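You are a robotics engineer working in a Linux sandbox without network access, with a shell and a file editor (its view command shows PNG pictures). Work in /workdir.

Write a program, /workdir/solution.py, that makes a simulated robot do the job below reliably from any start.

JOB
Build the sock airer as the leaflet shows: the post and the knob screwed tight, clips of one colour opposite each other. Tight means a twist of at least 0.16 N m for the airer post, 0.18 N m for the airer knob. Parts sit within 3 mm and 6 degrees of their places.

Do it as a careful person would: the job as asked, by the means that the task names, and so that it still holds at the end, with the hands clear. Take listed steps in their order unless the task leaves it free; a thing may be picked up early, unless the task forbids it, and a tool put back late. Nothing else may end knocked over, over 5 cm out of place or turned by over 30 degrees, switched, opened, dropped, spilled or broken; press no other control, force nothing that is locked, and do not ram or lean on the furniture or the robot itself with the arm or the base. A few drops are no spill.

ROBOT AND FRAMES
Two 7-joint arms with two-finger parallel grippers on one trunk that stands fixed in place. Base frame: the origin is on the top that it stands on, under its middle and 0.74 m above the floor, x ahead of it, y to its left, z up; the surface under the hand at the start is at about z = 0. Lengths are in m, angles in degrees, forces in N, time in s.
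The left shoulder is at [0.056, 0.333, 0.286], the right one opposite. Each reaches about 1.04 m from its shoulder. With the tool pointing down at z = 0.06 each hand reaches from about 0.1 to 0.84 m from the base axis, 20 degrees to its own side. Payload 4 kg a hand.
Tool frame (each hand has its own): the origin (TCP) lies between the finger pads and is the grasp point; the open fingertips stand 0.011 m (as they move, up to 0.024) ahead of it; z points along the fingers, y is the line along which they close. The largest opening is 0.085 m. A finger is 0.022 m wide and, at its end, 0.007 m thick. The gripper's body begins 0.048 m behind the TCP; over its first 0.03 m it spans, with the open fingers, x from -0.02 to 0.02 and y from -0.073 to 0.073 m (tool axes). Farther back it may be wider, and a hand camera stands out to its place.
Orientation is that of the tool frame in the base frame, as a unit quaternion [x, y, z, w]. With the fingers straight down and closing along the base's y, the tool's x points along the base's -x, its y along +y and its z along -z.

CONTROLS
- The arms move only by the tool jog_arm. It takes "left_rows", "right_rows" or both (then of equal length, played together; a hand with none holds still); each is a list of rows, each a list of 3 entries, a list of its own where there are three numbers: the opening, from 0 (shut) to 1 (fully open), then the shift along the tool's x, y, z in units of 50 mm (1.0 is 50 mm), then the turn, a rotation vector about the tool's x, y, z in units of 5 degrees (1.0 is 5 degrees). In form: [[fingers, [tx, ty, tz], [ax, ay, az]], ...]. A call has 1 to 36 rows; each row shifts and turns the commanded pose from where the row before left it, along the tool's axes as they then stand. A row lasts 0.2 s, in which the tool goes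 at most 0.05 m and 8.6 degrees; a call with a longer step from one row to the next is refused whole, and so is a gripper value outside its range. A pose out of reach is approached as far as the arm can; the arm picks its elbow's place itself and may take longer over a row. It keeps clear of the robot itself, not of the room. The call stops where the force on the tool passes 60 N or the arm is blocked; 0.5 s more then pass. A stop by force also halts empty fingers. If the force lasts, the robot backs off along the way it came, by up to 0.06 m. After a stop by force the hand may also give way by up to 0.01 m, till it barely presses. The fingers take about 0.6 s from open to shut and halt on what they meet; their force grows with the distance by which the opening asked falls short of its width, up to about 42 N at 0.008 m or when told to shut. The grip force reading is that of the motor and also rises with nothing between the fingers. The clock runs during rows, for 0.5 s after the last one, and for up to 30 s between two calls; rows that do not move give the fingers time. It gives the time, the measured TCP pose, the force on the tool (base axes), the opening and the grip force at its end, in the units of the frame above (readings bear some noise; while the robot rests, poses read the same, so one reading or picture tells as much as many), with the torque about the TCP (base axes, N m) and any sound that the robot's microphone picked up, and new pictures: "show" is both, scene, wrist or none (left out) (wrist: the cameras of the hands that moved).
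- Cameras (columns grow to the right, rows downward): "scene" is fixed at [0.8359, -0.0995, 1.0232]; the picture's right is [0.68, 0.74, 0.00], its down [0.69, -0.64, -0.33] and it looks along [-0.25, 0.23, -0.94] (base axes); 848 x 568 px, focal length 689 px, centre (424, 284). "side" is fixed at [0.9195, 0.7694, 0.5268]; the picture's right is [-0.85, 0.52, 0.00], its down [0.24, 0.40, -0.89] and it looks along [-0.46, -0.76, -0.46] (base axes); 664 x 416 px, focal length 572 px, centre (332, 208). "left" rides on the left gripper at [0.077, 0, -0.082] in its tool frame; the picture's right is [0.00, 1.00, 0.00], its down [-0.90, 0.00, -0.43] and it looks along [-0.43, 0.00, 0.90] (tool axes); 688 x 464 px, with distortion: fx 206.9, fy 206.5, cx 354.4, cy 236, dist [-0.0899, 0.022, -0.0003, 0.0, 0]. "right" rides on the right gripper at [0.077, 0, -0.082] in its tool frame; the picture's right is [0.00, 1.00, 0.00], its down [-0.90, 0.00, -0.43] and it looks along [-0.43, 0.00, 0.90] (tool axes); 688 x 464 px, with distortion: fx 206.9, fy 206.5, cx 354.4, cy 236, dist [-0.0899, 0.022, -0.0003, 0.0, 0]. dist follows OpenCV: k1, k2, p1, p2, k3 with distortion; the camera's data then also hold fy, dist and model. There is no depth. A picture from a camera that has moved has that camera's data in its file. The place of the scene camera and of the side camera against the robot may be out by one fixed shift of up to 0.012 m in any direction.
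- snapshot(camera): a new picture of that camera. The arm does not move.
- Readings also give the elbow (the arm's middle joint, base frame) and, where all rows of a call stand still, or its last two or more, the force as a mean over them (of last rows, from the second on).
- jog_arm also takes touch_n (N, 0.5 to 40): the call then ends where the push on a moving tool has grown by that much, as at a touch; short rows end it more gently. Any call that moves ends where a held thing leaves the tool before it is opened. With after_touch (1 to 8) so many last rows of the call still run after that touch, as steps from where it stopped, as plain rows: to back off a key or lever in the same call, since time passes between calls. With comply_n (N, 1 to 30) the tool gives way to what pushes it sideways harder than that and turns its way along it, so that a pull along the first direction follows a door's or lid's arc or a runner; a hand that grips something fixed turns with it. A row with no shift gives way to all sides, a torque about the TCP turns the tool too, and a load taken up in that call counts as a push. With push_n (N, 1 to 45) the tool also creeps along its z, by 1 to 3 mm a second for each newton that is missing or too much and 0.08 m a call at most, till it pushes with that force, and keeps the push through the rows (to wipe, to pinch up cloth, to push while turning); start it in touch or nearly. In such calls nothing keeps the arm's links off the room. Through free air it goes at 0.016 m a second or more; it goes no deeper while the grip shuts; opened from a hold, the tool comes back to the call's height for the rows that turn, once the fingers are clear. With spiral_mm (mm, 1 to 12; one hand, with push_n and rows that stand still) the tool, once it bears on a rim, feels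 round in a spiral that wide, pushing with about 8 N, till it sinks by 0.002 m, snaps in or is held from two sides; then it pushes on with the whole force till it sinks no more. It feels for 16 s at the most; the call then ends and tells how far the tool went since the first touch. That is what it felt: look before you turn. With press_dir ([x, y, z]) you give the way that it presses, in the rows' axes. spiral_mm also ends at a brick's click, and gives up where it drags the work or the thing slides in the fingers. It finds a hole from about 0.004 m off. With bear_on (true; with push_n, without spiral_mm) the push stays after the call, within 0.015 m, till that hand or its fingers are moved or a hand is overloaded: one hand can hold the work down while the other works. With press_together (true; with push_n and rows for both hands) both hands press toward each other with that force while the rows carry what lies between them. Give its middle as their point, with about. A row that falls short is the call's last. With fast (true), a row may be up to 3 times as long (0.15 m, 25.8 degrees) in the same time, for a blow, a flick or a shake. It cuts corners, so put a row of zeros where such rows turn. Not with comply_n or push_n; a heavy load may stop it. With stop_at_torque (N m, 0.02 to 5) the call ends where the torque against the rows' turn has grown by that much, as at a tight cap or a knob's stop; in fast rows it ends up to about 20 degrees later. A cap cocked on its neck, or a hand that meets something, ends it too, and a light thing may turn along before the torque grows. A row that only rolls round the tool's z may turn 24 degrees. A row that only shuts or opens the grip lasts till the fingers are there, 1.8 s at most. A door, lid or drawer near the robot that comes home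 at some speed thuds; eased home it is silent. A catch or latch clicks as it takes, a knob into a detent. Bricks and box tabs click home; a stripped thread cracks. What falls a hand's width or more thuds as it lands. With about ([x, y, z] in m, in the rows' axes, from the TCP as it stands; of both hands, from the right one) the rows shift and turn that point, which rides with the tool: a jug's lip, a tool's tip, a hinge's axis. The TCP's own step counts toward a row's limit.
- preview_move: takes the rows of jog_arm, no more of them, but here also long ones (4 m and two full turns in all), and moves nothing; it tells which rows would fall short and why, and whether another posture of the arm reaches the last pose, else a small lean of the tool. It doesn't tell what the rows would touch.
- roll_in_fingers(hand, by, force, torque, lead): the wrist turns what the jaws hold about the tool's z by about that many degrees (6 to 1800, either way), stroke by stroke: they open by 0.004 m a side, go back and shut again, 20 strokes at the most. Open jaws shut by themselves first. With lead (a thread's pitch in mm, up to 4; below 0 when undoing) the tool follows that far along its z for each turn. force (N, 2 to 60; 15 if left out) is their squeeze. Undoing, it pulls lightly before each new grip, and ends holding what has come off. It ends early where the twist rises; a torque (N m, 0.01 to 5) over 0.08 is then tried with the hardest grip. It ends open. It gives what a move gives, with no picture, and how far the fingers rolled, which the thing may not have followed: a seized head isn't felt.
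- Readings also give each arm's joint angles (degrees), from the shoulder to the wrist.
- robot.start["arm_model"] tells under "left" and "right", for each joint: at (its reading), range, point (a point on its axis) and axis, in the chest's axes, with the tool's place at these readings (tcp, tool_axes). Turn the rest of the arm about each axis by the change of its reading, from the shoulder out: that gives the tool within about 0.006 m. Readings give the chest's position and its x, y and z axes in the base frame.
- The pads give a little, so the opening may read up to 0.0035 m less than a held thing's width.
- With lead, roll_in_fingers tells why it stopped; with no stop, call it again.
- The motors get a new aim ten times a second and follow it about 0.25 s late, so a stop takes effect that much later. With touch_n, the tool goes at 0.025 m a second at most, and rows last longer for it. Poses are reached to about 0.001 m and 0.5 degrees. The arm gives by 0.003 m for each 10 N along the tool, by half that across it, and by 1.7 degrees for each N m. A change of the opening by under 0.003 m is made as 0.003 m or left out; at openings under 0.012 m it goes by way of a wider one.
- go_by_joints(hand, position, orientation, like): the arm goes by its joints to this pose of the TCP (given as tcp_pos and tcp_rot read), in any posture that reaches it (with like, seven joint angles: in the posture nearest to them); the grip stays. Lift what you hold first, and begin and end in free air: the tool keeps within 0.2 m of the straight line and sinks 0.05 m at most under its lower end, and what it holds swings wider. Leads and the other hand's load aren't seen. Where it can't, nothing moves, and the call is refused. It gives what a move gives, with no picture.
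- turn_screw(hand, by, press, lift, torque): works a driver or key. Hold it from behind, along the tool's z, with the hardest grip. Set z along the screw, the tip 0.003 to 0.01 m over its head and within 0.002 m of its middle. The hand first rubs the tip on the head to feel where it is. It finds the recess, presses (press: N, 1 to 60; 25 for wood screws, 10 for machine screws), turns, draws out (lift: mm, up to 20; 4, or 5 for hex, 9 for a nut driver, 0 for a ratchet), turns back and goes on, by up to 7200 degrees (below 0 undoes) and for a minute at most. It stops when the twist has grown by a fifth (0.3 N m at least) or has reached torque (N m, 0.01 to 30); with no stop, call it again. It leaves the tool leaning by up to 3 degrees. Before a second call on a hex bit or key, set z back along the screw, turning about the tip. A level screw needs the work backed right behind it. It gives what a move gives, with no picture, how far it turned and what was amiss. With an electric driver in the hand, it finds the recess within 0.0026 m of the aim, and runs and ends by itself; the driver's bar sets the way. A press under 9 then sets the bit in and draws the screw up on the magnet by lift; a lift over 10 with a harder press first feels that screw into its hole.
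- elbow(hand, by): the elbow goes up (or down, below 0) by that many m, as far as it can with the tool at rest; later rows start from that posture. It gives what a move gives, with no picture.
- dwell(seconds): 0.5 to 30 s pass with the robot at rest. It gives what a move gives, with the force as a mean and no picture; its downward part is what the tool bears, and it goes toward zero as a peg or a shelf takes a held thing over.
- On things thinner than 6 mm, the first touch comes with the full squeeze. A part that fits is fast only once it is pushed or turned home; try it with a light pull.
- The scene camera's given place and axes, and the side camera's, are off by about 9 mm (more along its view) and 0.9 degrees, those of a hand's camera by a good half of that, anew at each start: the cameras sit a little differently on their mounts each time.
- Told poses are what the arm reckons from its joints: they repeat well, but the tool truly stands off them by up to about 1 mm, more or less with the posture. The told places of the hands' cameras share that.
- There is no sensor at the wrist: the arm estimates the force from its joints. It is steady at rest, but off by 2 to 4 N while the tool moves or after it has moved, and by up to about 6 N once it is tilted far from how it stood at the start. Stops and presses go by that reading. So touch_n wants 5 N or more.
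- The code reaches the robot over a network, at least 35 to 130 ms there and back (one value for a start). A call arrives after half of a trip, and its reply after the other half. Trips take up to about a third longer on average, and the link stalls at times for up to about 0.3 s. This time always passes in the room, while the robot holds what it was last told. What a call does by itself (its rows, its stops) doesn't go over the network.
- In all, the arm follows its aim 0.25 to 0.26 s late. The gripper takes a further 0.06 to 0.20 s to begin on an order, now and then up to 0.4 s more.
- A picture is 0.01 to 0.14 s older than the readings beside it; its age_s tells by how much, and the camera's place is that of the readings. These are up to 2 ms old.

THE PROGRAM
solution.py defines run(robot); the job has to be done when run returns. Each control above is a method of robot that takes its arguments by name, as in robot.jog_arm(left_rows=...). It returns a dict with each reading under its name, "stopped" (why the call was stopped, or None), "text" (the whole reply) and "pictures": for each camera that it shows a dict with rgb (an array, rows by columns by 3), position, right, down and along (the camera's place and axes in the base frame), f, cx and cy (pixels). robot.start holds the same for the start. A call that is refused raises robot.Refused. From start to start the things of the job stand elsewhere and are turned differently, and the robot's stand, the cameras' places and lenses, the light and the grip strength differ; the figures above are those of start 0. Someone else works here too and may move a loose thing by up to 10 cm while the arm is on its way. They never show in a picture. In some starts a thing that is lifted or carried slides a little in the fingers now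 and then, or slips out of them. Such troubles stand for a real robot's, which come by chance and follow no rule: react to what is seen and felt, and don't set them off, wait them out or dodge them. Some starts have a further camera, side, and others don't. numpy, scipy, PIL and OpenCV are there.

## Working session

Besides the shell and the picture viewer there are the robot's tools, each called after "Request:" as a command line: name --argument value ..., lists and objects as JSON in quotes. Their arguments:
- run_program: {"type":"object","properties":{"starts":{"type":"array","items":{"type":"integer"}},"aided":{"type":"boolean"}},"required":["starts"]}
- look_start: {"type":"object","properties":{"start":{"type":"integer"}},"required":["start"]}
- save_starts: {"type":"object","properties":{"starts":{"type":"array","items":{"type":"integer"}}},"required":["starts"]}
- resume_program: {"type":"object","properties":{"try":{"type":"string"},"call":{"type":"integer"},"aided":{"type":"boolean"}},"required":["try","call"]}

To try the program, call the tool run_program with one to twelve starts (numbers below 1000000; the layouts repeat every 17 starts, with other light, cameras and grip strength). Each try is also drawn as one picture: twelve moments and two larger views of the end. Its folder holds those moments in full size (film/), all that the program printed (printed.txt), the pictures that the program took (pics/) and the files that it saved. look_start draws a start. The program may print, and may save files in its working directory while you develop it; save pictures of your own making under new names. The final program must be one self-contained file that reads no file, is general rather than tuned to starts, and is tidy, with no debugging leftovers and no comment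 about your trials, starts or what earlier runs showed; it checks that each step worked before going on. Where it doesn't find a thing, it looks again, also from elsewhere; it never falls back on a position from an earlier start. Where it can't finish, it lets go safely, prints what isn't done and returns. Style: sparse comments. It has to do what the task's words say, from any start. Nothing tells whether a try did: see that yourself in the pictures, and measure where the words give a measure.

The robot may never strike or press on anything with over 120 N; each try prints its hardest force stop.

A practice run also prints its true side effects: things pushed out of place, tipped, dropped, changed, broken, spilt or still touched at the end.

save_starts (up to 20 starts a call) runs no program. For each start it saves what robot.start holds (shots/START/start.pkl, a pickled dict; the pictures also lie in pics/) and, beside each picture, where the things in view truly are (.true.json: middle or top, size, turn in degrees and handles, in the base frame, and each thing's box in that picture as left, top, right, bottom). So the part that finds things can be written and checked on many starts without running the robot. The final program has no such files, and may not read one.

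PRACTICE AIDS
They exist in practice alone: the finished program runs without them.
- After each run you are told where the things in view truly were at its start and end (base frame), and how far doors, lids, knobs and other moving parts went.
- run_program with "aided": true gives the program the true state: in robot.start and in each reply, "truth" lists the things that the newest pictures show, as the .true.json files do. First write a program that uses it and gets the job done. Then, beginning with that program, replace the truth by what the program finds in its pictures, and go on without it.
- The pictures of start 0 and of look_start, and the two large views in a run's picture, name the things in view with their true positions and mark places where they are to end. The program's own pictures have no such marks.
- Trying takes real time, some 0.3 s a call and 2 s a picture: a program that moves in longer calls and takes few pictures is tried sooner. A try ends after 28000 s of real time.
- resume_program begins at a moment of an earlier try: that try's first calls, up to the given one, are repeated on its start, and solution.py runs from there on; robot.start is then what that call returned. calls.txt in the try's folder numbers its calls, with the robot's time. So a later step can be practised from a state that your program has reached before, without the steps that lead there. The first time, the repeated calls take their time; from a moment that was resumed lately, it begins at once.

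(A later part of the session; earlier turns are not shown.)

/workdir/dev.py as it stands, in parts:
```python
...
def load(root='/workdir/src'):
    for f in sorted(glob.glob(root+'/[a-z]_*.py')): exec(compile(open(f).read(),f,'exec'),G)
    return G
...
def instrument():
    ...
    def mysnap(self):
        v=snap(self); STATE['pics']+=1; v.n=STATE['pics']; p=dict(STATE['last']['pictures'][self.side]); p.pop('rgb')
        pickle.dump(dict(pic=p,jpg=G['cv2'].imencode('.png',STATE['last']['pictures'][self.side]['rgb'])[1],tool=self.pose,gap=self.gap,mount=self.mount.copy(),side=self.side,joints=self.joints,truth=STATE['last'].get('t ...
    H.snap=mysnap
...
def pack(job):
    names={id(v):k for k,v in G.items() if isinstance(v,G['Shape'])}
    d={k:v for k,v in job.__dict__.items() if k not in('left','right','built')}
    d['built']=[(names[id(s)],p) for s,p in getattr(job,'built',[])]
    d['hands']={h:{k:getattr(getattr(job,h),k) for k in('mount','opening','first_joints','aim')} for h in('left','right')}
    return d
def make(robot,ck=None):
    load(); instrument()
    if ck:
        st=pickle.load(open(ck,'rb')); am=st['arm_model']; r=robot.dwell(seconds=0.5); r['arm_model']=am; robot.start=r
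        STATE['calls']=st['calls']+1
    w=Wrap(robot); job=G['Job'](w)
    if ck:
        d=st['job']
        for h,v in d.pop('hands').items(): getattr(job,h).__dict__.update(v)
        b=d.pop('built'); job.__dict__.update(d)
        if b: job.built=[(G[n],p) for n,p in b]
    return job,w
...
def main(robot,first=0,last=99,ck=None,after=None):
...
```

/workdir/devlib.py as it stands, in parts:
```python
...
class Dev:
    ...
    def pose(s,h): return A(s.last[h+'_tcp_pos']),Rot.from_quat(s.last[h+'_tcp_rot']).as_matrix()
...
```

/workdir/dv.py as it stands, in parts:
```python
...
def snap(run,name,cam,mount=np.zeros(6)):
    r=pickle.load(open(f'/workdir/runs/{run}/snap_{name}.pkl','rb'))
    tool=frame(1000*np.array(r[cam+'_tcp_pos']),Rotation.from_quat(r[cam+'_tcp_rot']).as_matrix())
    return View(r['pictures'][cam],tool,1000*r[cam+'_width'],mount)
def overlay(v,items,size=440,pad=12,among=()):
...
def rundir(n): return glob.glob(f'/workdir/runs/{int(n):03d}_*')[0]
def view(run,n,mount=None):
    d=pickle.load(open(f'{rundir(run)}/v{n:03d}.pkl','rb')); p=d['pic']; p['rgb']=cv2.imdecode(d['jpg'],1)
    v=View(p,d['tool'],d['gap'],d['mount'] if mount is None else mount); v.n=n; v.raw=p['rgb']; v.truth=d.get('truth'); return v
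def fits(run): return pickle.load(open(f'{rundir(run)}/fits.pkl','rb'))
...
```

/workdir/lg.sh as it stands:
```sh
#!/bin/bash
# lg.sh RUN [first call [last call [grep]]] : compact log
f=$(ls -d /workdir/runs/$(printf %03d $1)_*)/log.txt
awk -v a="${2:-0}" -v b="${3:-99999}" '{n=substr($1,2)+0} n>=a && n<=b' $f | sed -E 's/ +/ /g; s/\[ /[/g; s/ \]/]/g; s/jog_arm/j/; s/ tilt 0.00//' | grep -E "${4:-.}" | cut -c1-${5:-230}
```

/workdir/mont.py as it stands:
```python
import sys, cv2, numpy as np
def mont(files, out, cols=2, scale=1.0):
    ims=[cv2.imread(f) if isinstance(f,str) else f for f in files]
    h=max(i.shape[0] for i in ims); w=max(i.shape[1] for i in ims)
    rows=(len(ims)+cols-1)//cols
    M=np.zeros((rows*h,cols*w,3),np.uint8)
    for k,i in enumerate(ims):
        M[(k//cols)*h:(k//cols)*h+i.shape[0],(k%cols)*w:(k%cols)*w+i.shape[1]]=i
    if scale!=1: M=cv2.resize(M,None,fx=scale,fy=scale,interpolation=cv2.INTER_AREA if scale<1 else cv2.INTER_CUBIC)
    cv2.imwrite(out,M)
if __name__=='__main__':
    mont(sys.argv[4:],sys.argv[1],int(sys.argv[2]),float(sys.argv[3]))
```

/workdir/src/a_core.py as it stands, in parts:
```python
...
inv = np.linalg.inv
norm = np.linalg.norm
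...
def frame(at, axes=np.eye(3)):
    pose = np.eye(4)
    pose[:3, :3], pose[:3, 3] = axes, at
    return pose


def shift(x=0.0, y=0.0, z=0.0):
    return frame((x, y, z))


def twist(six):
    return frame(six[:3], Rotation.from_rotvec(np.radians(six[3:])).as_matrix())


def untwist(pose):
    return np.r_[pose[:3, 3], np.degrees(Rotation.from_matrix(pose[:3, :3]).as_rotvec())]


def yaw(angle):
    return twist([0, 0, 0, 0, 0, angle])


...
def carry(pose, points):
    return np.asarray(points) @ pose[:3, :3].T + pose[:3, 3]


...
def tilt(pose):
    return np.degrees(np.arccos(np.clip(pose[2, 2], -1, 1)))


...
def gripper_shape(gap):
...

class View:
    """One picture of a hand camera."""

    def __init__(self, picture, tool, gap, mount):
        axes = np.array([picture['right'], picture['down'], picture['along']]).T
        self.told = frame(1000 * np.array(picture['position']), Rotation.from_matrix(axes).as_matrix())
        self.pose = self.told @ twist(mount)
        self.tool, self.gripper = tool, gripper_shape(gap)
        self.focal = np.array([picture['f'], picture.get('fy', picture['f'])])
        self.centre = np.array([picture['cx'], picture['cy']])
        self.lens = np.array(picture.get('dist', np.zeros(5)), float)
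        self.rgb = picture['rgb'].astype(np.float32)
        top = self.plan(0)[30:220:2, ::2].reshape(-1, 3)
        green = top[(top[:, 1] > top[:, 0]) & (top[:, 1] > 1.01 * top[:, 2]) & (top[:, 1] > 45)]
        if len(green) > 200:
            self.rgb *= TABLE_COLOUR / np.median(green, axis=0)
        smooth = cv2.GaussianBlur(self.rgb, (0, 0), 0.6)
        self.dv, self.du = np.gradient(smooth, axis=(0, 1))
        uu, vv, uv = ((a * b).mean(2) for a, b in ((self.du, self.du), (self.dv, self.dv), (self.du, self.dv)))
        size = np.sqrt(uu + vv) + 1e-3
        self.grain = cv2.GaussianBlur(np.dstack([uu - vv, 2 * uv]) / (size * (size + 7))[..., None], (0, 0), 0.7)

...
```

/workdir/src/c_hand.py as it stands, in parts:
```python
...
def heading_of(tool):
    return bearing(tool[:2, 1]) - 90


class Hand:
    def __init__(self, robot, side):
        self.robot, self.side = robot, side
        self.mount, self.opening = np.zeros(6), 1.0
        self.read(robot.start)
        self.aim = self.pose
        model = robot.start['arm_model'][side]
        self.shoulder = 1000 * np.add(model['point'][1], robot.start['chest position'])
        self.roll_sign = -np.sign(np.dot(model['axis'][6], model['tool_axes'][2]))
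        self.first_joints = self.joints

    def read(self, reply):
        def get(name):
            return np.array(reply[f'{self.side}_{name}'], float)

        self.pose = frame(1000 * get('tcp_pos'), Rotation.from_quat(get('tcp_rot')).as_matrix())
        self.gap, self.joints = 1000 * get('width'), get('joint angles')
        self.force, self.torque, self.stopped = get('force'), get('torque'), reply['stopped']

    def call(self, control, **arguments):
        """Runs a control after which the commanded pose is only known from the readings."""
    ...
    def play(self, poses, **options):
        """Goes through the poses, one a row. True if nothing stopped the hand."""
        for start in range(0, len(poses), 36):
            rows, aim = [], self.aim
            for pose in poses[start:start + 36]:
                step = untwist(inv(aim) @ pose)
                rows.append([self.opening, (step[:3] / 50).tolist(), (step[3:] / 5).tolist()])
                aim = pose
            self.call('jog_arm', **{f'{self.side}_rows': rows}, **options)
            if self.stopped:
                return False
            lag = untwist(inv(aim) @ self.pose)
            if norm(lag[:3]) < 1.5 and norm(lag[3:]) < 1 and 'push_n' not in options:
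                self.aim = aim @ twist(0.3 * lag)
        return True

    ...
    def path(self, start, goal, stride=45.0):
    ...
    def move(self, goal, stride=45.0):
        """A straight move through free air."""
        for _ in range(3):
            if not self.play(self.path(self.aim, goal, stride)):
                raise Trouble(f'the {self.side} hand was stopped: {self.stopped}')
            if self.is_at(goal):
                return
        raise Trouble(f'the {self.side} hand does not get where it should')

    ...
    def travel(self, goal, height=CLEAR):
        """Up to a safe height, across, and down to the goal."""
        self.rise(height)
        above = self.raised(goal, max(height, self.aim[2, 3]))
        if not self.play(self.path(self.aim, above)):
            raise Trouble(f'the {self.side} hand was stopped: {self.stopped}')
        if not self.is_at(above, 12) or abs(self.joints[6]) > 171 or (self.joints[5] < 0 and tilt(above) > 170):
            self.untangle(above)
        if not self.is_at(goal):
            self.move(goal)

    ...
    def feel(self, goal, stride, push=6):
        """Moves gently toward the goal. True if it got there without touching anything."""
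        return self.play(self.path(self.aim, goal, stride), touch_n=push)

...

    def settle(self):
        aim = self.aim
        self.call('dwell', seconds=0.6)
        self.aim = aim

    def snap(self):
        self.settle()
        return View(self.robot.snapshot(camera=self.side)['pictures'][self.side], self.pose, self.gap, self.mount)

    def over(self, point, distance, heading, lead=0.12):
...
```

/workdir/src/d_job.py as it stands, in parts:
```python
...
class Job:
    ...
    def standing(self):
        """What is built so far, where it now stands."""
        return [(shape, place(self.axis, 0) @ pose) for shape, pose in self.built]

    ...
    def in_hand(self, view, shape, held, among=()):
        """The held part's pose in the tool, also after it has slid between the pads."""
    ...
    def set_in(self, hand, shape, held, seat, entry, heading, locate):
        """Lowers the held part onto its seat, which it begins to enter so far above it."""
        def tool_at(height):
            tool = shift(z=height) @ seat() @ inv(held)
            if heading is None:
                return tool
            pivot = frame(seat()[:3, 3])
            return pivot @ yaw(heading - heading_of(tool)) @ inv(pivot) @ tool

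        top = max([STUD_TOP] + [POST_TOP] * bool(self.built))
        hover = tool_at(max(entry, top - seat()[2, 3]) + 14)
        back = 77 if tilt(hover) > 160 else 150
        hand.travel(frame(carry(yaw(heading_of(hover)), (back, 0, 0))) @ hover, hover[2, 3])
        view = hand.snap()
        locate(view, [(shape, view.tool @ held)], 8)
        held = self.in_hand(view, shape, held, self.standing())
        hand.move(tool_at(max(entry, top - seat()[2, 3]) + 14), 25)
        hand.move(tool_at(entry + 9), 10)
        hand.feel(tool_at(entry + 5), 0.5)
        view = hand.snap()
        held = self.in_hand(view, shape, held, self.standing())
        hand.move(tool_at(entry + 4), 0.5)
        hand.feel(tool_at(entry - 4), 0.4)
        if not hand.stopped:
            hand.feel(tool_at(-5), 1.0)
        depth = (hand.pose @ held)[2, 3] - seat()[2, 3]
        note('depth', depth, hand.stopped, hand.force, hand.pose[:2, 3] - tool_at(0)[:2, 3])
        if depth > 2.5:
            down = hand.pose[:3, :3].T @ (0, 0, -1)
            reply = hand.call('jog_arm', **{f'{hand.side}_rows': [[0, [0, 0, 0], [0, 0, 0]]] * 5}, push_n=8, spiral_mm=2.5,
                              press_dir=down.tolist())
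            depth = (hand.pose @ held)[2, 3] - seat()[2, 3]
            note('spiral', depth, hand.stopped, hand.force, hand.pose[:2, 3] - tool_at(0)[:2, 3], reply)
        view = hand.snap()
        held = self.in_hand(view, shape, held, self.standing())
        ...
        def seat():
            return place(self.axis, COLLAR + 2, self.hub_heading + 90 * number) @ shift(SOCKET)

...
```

```bash
cd /workdir && cat > /tmp/t2.py <<'E'
import sys; sys.path.insert(0,'/workdir')
from dv import *
V=[view(19,n,np.zeros(6)) for n in range(1,16)]
J=[pickle.load(open(rundir(19)+f'/v{n:03d}.pkl','rb'))['joints'] for n in range(1,16)]
rel=[inv(v.tool)@v.told for v in V]; mean=twist(np.mean([untwist(r) for r in rel],0)); print(untwist(mean))
for v,j in zip(V,J):
    d=v.told@inv(v.tool@mean); c=v.told[:3,3]; print(carry(d,c)-c,untwist(d)[3:],j.round())
told=[v.told for v in V]
for mode in 'cam','tool','cam pos, tool rot','tool pos, cam rot':
    for v,t in zip(V,told):
        b=v.tool@mean
        v.told={'cam':t,'tool':b,'cam pos, tool rot':frame(t[:3,3],b[:3,:3]),'tool pos, cam rot':frame(v.tool[:3,3]+t[:3,:3]@(mean[:3,:3].T@mean[:3,3]),t[:3,:3])}[mode]
    m=np.load('m0_right.npy'); p=shift(474.8,-193.2,4)@yaw(-21.6)
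    for i in range(2): p,s=fit(HUB,p,V[:11],(5,5,.3,0,0,5),mount=m)
    print(mode,untwist(p),s,m); R=[]
    for v in V:
        v.pose=v.told@twist(m); q,s=fit(HUB,p,[v],(5,5,0,0,0,5),(3,3,0,0,0,0)); R.append(np.r_[(untwist(q)-untwist(p))[[0,1,5]]])
    print(np.array(R).T,np.array(R)[:11].std(0))
E
python3 /tmp/t2.py
```

```text
[ 77.06   0.17 -81.84 -20.01 -19.93  88.3 ]
[0.4  0.19 0.25] [-0.13 -0.13 -0.03] [ 10.  25. -12.  96.   6.  59.  81.]
[ 0.83 -0.41  0.17] [-0.08 -0.04 -0.05] [ 11.  34. -11. 105.   9.  42.  78.]
[0.24 0.09 0.07] [-0.1  -0.08 -0.02] [ 29.  34.  15. 106. -12.  42.   8.]
[ 1.01  0.3  -0.05] [-0.1  -0.16 -0.02] [ 45.  38.  40. 106. -32.  48. -64.]
[ 0.71 -0.13 -0.05] [-0.02 -0.22 -0.  ] [ 50.  29.  46.  98. -23.  63. -72.]
[0.81 0.1  0.04] [-0.09 -0.14 -0.01] [ 57.  26.  46. 116. -25.  48. -71.]
[ 0.81  0.3  -0.26] [-0.08 -0.15 -0.01] [ 54.  36.  42.  98. -28.  57. -76.]
[ 0.43 -0.01  0.32] [-0.04 -0.15 -0.07] [ 34.  25.  22.  97. -10.  60.   6.]
[0.23 0.19 0.32] [-0.05 -0.16 -0.1 ] [ 38.  22.  20. 116. -11.  44.   3.]
[ 0.35 -0.63 -0.12] [ 0.   -0.11 -0.03] [  9.  27.  -2. 105.   1.  48.  93.]
[ 0.25 -0.63 -0.02] [ 0.01 -0.13  0.01] [ 18.  34.  -1. 105.   1.  41.  85.]
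[ 0.47 -0.17 -0.07] [-0.17 -0.04  0.05] [-22.  36. -21. 109. -27.  42. 116.]
[0.53 0.19 0.05] [-0.1  -0.05  0.04] [-42.  50. -28. 104. -32.  55. 134.]
[0.48 0.29 0.19] [-0.08 -0.1  -0.01] [-51.  61. -28.  94. -32.  70. 141.]
[0.55 0.5  0.15] [-0.14 -0.04  0.17] [-52.  56. -29.  94. -33.  73. 137.]
cam [ 475.01 -193.3     4.03    0.      0.    -21.8 ] 0.9995791245791246 [-1.39 -0.83  7.82 -0.68 -0.6  -0.06]
[[ 0.03  0.21 -0.09  0.16  0.07 -0.07 -0.15 -0.06  0.02 -0.07 -0.02 -0.12 -0.18 -0.2  -0.33]
 [-0.05 -0.07 -0.   -0.04 -0.05 -0.02  0.01  0.05  0.06  0.07  0.02  0.1   0.25  0.36  0.06]
 [ 0.01  0.05 -0.09 -0.04 -0.02 -0.02  0.04 -0.07  0.02  0.03  0.02  0.04  0.11  0.12  0.07]] [0.1  0.05 0.04]
tool [ 473.94 -192.92    4.06    0.      0.    -21.79] 0.9995791245791246 [-1.83 -0.18  8.   -0.54 -0.58 -0.04]
[[-0.19  0.04  0.17  0.08 -0.25 -0.03 -0.14 -0.16  0.04 -0.    0.12 -0.06 -0.12 -0.36  0.16]
 [ 0.02 -0.02  0.09  0.02 -0.01  0.08 -0.09  0.14  0.02 -0.   -0.14  0.3  -0.1  -0.12  0.02]
 [ 0.08  0.02 -0.07 -0.08 -0.08 -0.04  0.02 -0.01  0.09  0.03  0.   -0.04  0.02  0.04 -0.15]] [0.13 0.07 0.06]
cam pos, tool rot [ 474.58 -193.08    4.08    0.      0.    -21.83] 0.9852693602693603 [-0.96 -0.95  7.54 -0.72 -0.75 -0.04]
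[[-0.34  0.55  0.13  0.13 -0.29  0.05 -0.22 -0.41 -0.02 -0.06  0.03  0.08 -0.01 -0.39  0.08]
 [ 0.33  0.02  0.01  0.02 -0.07  0.02  0.02  0.14  0.05 -0.1  -0.21  0.45  0.4   0.52  0.59]
 [ 0.04  0.09 -0.06 -0.07 -0.08 -0.1   0.   -0.02  0.1   0.    0.05  0.02  0.1   0.14 -0.03]] [0.26 0.13 0.07]
tool pos, cam rot [ 474.18 -193.03    4.03    0.      0.    -21.75] 1.0 [-2.01 -0.16  8.16 -0.53 -0.51 -0.09]
[[ 0.05 -0.14  0.02  0.    0.11 -0.04 -0.06  0.07  0.08 -0.03  0.06 -0.21 -0.28 -0.32 -0.2 ]
 [-0.27  0.01  0.06  0.02  0.02  0.15 -0.11  0.03 -0.08  0.08  0.    0.15 -0.18 -0.24 -0.38]
 [ 0.06 -0.01 -0.09 -0.04 -0.01  0.03  0.05 -0.07  0.02  0.04  0.    0.01  0.08  0.09  0.01]] [0.07 0.11 0.05]
```

```bash
cd /workdir
python3 - <<'E'
s=open('src/a_core.py').read()
s=s.replace('''    def __init__(self, picture, tool, gap, mount):
        axes = np.array([picture['right'], picture['down'], picture['along']]).T
        self.told = frame(1000 * np.array(picture['position']), Rotation.from_matrix(axes).as_matrix())
        self.pose = self.told @ twist(mount)
        self.tool, self.gripper = tool, gripper_shape(gap)
''','''    def __init__(self, picture, bracket, gap, mount):
        self.told = camera_pose(picture)
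        self.pose = self.told @ twist(mount)
        self.tool, self.gripper = self.told @ inv(bracket), gripper_shape(gap)
''')
s=s.replace('''class View:
''','''def camera_pose(picture):
    axes = np.array([picture['right'], picture['down'], picture['along']]).T
    return frame(1000 * np.array(picture['position']), Rotation.from_matrix(axes).as_matrix())


class View:
''')
open('src/a_core.py','w').write(s)
s=open('src/c_hand.py').read()
s=s.replace('''            if norm(lag[:3]) < 1.5 and norm(lag[3:]) < 1 and 'push_n' not in options:
                self.aim = aim @ twist(0.3 * lag)
''','''            if norm(lag[:3]) < 3 and norm(lag[3:]) < 1.5:
                self.aim = aim
''')
s=s.replace('''    def settle(self):
        aim = self.aim
        self.call('dwell', seconds=0.6)
        self.aim = aim

    def snap(self):
        self.settle()
        return View(self.robot.snapshot(camera=self.side)['pictures'][self.side], self.pose, self.gap, self.mount)
''','''    def snap(self):
        self.call('dwell', seconds=0.6)
        return View(self.robot.snapshot(camera=self.side)['pictures'][self.side], self.bracket, self.gap, self.mount)
''')
s=s.replace('''        self.aim = self.pose
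        model =''','''        self.aim = self.pose
        self.bracket = inv(self.pose) @ camera_pose(robot.start['pictures'][side])
        model =''')
s=s.replace("if not self.play(self.path(self.aim, goal, stride)):\n                raise","if not self.play(self.path(self.aim, goal, stride) + [goal]):\n                raise")
s=s.replace("if not self.play(self.path(self.aim, above)):","if not self.play(self.path(self.aim, above) + [above]):")
open('src/c_hand.py','w').write(s)
s=open('src/d_job.py').read()
s=s.replace('''        def tool_at(height):
            tool = shift(z=height) @ seat() @ inv(held)
            if heading is None:
                return tool
            pivot = frame(seat()[:3, 3])
            return pivot @ yaw(heading - heading_of(tool)) @ inv(pivot) @ tool
''','''        skew = np.eye(4)

        def tool_at(height):
            tool, pivot = shift(z=height) @ seat() @ inv(held), frame(seat()[:3, 3])
            turn = 0 if heading is None else heading - heading_of(tool)
            return pivot @ yaw(turn) @ inv(pivot) @ tool @ skew
''')
s=s.replace('''        held = self.in_hand(view, shape, held, self.standing())
        hand.move(tool_at(entry + 4), 0.5)
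''','''        held, skew = self.in_hand(view, shape, held, self.standing()), inv(view.tool) @ hand.pose
        note('correct', (tool_at(entry + 5) - hand.pose)[:3, 3])
        hand.feel(tool_at(entry + 3), 0.3)
''')
s=s.replace("depth = (hand.pose @ held)[2, 3] - seat()[2, 3]\n        note('seen depth', depth, tilt(hand.pose @ held))","depth = (view.tool @ held)[2, 3] - seat()[2, 3]\n        note('seen depth', depth, tilt(view.tool @ held))")
s=s.replace("depth = (hand.pose @ held)[2, 3] - seat()[2, 3]","depth = hand.pose[2, 3] - tool_at(0)[2, 3]")
open('src/d_job.py','w').write(s)
s=open('dev.py').read()
s=s.replace("tool=self.pose,gap","tool=self.pose,bracket=self.bracket,gap").replace("('mount','opening','first_joints','aim')","('mount','opening','first_joints','aim','bracket')")
s=s.replace("r['arm_model']=am; robot.start=r","r['arm_model']=am; r['pictures']={h:dict(position=[0,0,0],right=[1,0,0],down=[0,1,0],along=[0,0,1]) for h in('left','right')}; robot.start=r")
open('dev.py','w').write(s)
s=open('dv.py').read()
s=s.replace("v=View(p,d['tool'],d['gap']","v=View(p,d['bracket'] if 'bracket' in d else inv(d['tool'])@camera_pose(p),d['gap']")
s=s.replace("return View(r['pictures'][cam],tool,","return View(r['pictures'][cam],inv(tool)@camera_pose(r['pictures'][cam]),")
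open('dv.py','w').write(s)
E
cat > solution.py <<'E'
import sys; sys.path.insert(0,'/workdir')
import dev
def run(robot): dev.main(robot)
E
```

```text
(no output)
```

Request:
run_program --starts '[0]'

```text
start 0: the program ran to its end; ended at 513 s after 268 calls; force stops 0; side effects: none; picture: runs/020_start0/film.png
truly, at the start (base frame, m): airer foot middle [0.487, 0.071, 0.021], turned 154.0 degrees; airer hub middle [0.474, -0.193, 0.014], turned -112.0 degrees; airer arm middle [0.599, 0.263, 0.07], turned 86.0 degrees; orange sock clip middle [0.607, 0.364, 0.047], turned 86.0 degrees; airer arm middle [0.543, 0.267, 0.07], turned 86.0 degrees; blue sock clip middle [0.495, 0.372, 0.047], turned 86.0 degrees; airer arm middle [0.487, 0.271, 0.07], turned 86.0 degrees; orange sock clip middle [0.551, 0.368, 0.047], turned 86.0 degrees; airer arm middle [0.432, 0.275, 0.07], turned 86.0 degrees; blue sock clip middle [0.439, 0.376, 0.047], turned 86.0 degrees; lock disc middle [0.584, -0.175, 0.009], turned 90.0 degrees; airer post middle [0.521, -0.313, 0.019], turned 11.0 degrees; airer knob middle [0.584, -0.275, 0.023], turned 90.0 degrees; airer arm tray middle [0.518, 0.31, 0.037], turned 86.0 degrees; airer post tray middle [0.524, -0.225, 0.009], turned 90.0 degrees; sock airer leaflet middle [0.223, -0.042, 0.133], turned 94.0 degrees
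truly, at the end (base frame, m): airer foot middle [0.486, 0.071, 0.021], turned 154.0 degrees; airer hub middle [0.486, 0.07, 0.128], turned -73.0 degrees; airer arm middle [0.505, 0.009, 0.132], turned -73.0 degrees; orange sock clip middle [0.607, 0.364, 0.047], turned 86.0 degrees; airer arm middle [0.424, 0.052, 0.132], turned -163.0 degrees; blue sock clip middle [0.495, 0.372, 0.047], turned 86.0 degrees; airer arm middle [0.467, 0.132, 0.132], turned 107.0 degrees; orange sock clip middle [0.551, 0.368, 0.047], turned 86.0 degrees; airer arm middle [0.548, 0.09, 0.132], turned 17.0 degrees; blue sock clip middle [0.439, 0.376, 0.047], turned 86.0 degrees; lock disc middle [0.584, -0.175, 0.009], turned 90.0 degrees; airer post middle [0.486, 0.071, 0.1], turned -91.0 degrees; airer knob middle [0.584, -0.275, 0.023], turned 90.0 degrees; airer arm tray middle [0.519, 0.31, 0.037], turned 86.0 degrees; airer post tray middle [0.524, -0.225, 0.009], turned 90.0 degrees; thread tape reel middle [0.138, -0.507, 0.023], turned 90.0 degrees
[268 t513 p45] FAIL Trouble('the left hand does not get where it should') ['File "/workdir/dev.py", line 72, in main', 'dir/src/d_job.py", line 340, in set_disc', 'orkdir/src/c_hand.py", line 152, in park', 'kdir/src/c_hand.py", line 109, in travel', 'workdir/src/c_hand.py", line 91, in move']
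[268 t513 p45] FAIL Trouble('the left hand does not get where it should') ['File "/workdir/dev.py",
```

```bash
cd /workdir && ./lg.sh 20 0 999 'NOTE|STEP|FAIL|mount|FOOT|STAND' | cut -c1-260
```

```text
[0 t0 p0] STEP 0
[27 t33 p7] fit HUB [3, 4, 5, 6, 7] 1.00 [475.05 -193.31 4.01] hd -21.76 d [-0.03 -0.09 0.01 0. 0. -0.23] mount [-1.66 0.04 7.89 -0.43 -0.51 -0.08]
[27 t33 p7] STEP 1
[31 t38 p8] fit FOOT [8] 0.92 [488.33 70.87 -0.82] hd 0.00 d [-1.42 -0.88 -0.82 0. 0. 0.]
[31 t38 p8] fit FOOT [8] 0.16 [318.01 -119.94 0.1] hd 0.00 d [-1.49 -1.94 0.1 0. 0. 0.]
[51 t71 p11] fit FOOT [11] 0.87 [487.72 71.47 -0.13] hd 0.00 d [-0.61 0.6 -0.13 0. 0. 0.]
[56 t78 p12] NOTE correct [-1.43 -0.79 -0.76]
[59 t88 p12] NOTE depth -0.44 stopped in row 10 (right hand): the force on the tool changed by as much as was asked; the commanded pose now lies on the row's line, as far along as the tool got [3.9 2.5 1.2] [-0.67 -0.21]
[61 t89 p13] NOTE seen depth -0.27 0.06
[64 t94 p13] STEP 2
[69 t110 p14] fit STAND [14] 0.83 [487.76 70.86 -0.11] hd 0.00 d [0.04 -0.61 -0.11 0. 0. 0.]
[76 t180 p14] NOTE roll [486.3 71.3 129.7] fingers rolled: 900.0 | strokes: 6
[77 t206 p14] NOTE roll [486.2 70.7 129.4] fingers rolled: 150.0 | strokes: 3 | stopped: the twist at the wrist rose to the torque asked for
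[79 t210 p14] NOTE palm [487.8 72.7 123.9] [-2.5 -1. 1.] stopped in row 12 (right hand): the force on the tool changed by as much as was asked; the commanded pose now lies on the row's line, as far along as the tool got
[81 t215 p14] j r 36 {'stop_at_torque': 0.35} [488.4 71.8 124.2] F [-0.6, -1.3, 1.0] Tz -0.09 w 29.60 q [41 47 -4 70 4 63 -33] stopped in row 9 (right hand): the torque grew by the amount asked; the commanded pose is now the measu
[81 t215 p14] NOTE tight -391.22 [-0.6 -1.3 1.] [0.04 -0.17 -0.05] [0.05 -0.14 -0.09] stopped in row 9 (right hand): the torque grew by the amount asked; the commanded pose is now the measured one
[84 t219 p14] STEP 3
[101 t241 p17] fit STAND [17] 0.89 [487.57 70.81 -0.02] hd 13.74 d [-0.19 -0. -0.02 0. 0. 0.]
[106 t247 p18] NOTE correct [-1.44 0.3 0.65]
[110 t263 p18] NOTE depth 0.45 None [-1.8 -1.3 8.6] [-0.46 0.7]
[112 t264 p19] NOTE seen depth 0.13 0.42
[116 t270 p19] STEP 4
[140 t299 p25] fit HUB [21, 22, 23, 24, 25] 0.84 [487.68 70.05 118.] hd 13.74 d [0.15 0.38 -0. 0. 0. -0.08] mount [1.95 1.41 -0.51 0.53 -0.14 -0.04]
[140 t299 p25] STEP 5
[163 t333 p29] NOTE correct [-4.74 -1.41 3.58]
[166 t343 p29] NOTE depth 14.32 stopped in row 5 (left hand): the force on the tool changed by as much as was asked; the commanded pose now lies on the row's line, as far along as the tool got [-1.1 -1.1 3.] [0.04 -0.19]
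[167 t348 p29] NOTE spiral -3.98 stopped in row 5 (left hand): it sank and bears again, or is held from two sides; the commanded pose is now the measured one [-1.6 0.3 2.3] [1.94 2.51] left joints allow a turn about the tool's z o
[169 t349 p30] NOTE seen depth -4.36 0.72
[172 t353 p30] STEP 6
[194 t380 p34] NOTE correct [-0.6 0.77 1.02]
[197 t391 p34] NOTE depth -0.42 stopped in row 19 (left hand): the force on the tool changed by as much as was asked; the commanded pose now lies on the row's line, as far along as the tool got [-1. 0.4 2.9] [-0.3 0.03]
[199 t392 p35] NOTE seen depth -0.25 0.10
[202 t396 p35] STEP 7
[224 t425 p39] NOTE correct [-0.42 -0.11 -0.39]
[226 t432 p39] NOTE depth 16.09 stopped in row 15 (left hand): the force on the tool changed by as much as was asked; the commanded pose now lies on the row's line, as far along as the tool got [-0.1 -0.6 4.] [0.52 -0.19]
[227 t450 p39] NOTE spiral -0.31 None [4.6 3.9 9.5] [-1.88 -1.29] left joints allow a turn about the tool's z of: [270.0, -180.0] | the left tool went since the first touch: [-0.0022, -0.0008, -0.0002]
[229 t451 p40] NOTE seen depth -0.15 1.23
[233 t457 p40] STEP 8
[255 t490 p44] NOTE correct [-0.18 -0.29 -0.28]
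[258 t501 p44] NOTE depth 0.38 stopped in row 17 (left hand): the force on the tool changed by as much as was asked; the commanded pose now lies on the row's line, as far along as the tool got [0.5 -2. 5.] [0.68 -0.11]
[260 t502 p45] NOTE seen depth 0.44 0.27
[263 t506 p45] STEP 9
[268 t513 p45] FAIL Trouble('the left hand does not get where it should') ['File "/workdir/dev.py", line 72, in main', 'dir/src/d_job.py", line 340, in set_disc', 'orkdir/src/c_hand.py", line 152, in park', 'kdir/src/c_hand.py", l
```

```bash
cd /workdir && sed -i 's/s\/jog_arm\/j\/;/s\/jog_arm\/j\/; s\/stopped in row ([0-9]+) \\([a-z]+ hand\\): the (force|torque)[^;]*;[^[]*\/STOP\\1 \/;/' lg.sh && ./lg.sh 20 150 169 | grep -v "ARM \[26"; ./lg.sh 20 263 270; python3 dv.py 20 11 12 18 28 29 30
```

```text
[150 t315 p27] j l 3 [429.9 233.4 141.4] F [0.6, -0.7, 1.0] Tz 0.11 w 24.90 q [-10 26 -33 112 20 47 60] 
[151 t316 p27] j l 2 [430.7 233.5 127.7] F [1.0, -1.3, 1.8] Tz 0.15 w 24.90 q [-9 28 -32 113 21 45 59] 
[152 t318 p27] j l 7 {'touch_n': 7} [429.7 233.4 99.8] F [-1.1, -0.7, 3.3] Tz 0.13 w 24.90 q [-7 31 -30 115 24 40 57] 
[153 t319 p27] j l 2 [429.7 233.4 99.9] F [-1.3, -0.6, 3.6] Tz 0.14 w 12.70 q [-7 31 -30 115 24 40 57] 
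[154 t321 p27] j l 5 [429.9 233.2 124.5] F [0.4, -1.1, 0.6] Tz -0.03 w 12.70 q [-9 28 -32 113 21 44 59] 
[155 t322 p27] j l 4 [430.9 233.3 230.4] F [0.5, -0.5, 2.5] Tz 0.10 w 12.70 q [-14 19 -37 103 13 62 67] 
[156 t325 p27] j l 10 [584.4 93.9 229.6] F [0.4, -1.4, 1.0] Tz -0.08 w 12.70 q [4 48 -48 62 34 84 122] 
[158 t326 p28] fit HUB [28] 0.85 [488.28 69.93 117.33] hd 13.69 d [0.56 -0.26 -0.67 0. 0. -0.04]
[158 t326 p28] fit ARM [28] 0.70 [578.06 92.12 184.14] tilt 1.72 hd 13.67 d [-1. 0.46 -0.78 0.38 1.2 -0.11]
[158 t326 p28] fit ARM [28] 0.73 [578.89 92.3 185.19] tilt 3.34 hd 13.60 d [-0.15 0.44 0.28 0.26 2.92 -0.2]
[159 t328 p28] j l 5 [510.2 76.3 230.5] F [1.6, -2.6, 1.4] Tz 0.13 w 12.70 q [3 39 -50 79 32 75 113] 
[160 t330 p28] j l 5 [510.6 76.4 190.8] F [0.8, -1.9, 4.8] Tz 0.13 w 12.70 q [3 42 -48 82 34 69 111] 
[161 t332 p28] j l 8 {'touch_n': 6} [510.7 76.2 188.] F [2.0, -2.3, 1.7] Tz 0.17 w 12.70 q [3 42 -48 83 34 69 111] 
[163 t333 p29] fit ARM [29] 0.59 [507.01 74.69 143.62] tilt 1.07 hd 14.59 d [0.94 -0.11 0.63 0.2 -0.62 0.89]
[163 t333 p29] fit ARM [29] 0.74 [508.02 74.79 139.51] tilt 3.07 hd 13.73 d [1.91 -0.24 -3.48 -0.16 3.5 0.03]
[163 t333 p29] NOTE correct [-4.74 -1.41 3.58]
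[164 t337 p29] j l 18 {'touch_n': 6} [505.5 74.2 188.6] F [1.4, -1.5, 2.5] Tz 0.13 w 12.70 q [4 40 -48 86 36 66 108] 
[165 t342 p29] j l 18 {'touch_n': 6} [506.3 74.4 183.] F [-0.2, 0.1, 3.7] Tz 0.05 w 12.70 q [4 40 -47 86 36 65 107] 
[166 t343 p29] j l 19 {'touch_n': 6} [506. 74.5 183.] F [-1.1, -1.1, 3.0] Tz 0.13 w 12.70 q [4 40 -47 86 36 66 108] STOP5 
[166 t343 p29] NOTE depth 14.32 STOP5 [-1.1 -1.1 3.] [0.04 -0.19]
[167 t348 p29] j l 5 {'push_n': 8, 'spiral_mm': 2.5} [507.9 77.2 164.7] F [-1.6, 0.3, 2.3] Tz 0.19 w 12.70 q [4 42 -46 88 37 63 107] stopped in row 5 (left hand): it sank and bears again, or is held from two sides; the commanded p
[167 t348 p29] NOTE spiral -3.98 stopped in row 5 (left hand): it sank and bears again, or is held from two sides; the commanded pose is now the measured one [-1.6 0.3 2.3] [1.94 2.51] left joints allow a turn about the tool's z o
[169 t349 p30] fit ARM [30] 0.78 [507.51 76.06 115.64] tilt 0.72 hd 13.82 d [-0.1 -0.39 -0.2 -0.43 -0.08 0.18]
[169 t349 p30] fit ARM [30] 0.78 [507.91 76.14 114.73] tilt 0.54 hd 13.80 d [0.31 -0.42 -1.11 -0.46 -0.59 0.16]
[169 t349 p30] NOTE seen depth -4.36 0.72
[263 t506 p45] j l 3 [493.8 47.1 235.] F [-0.1, -1.4, 3.4] Tz -0.07 w 20.70 q [45 32 21 79 -12 71 -131] 
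[263 t506 p45] STEP 9
[264 t507 p45] j l 2 [494.3 46.9 281.1] F [0.1, -0.5, 1.9] Tz 0.04 w 20.70 q [45 30 22 73 -11 79 -132] 
[265 t510 p45] j l 11 [449.8 490.2 282.1] F [1.1, -0.9, 2.5] Tz 0.13 w 20.70 q [3 18 35 92 -11 73 -86] 
[266 t511 p45] j l 2 [449.9 489.8 282.] F [1.0, -1.1, 2.5] Tz 0.13 w 20.70 q [4 18 35 92 -11 73 -86] 
[267 t512 p45] j l 2 [449.9 489.8 282.] F [1.3, -0.9, 2.5] Tz 0.13 w 20.70 q [4 18 35 92 -11 73 -86] 
[268 t513 p45] j l 2 [449.9 489.8 282.] F [1.3, -0.8, 2.4] Tz 0.12 w 20.70 q [4 18 35 92 -11 73 -86] 
[268 t513 p45] FAIL Trouble('the left hand does not get where it should') ['File "/workdir/dev.py", line 72, in main', 'dir/src/d_job.py", line 340, in set_disc', 'orkdir/src/c_hand.py", line 152, in park', 'kdir/src/c_hand.py", l
```

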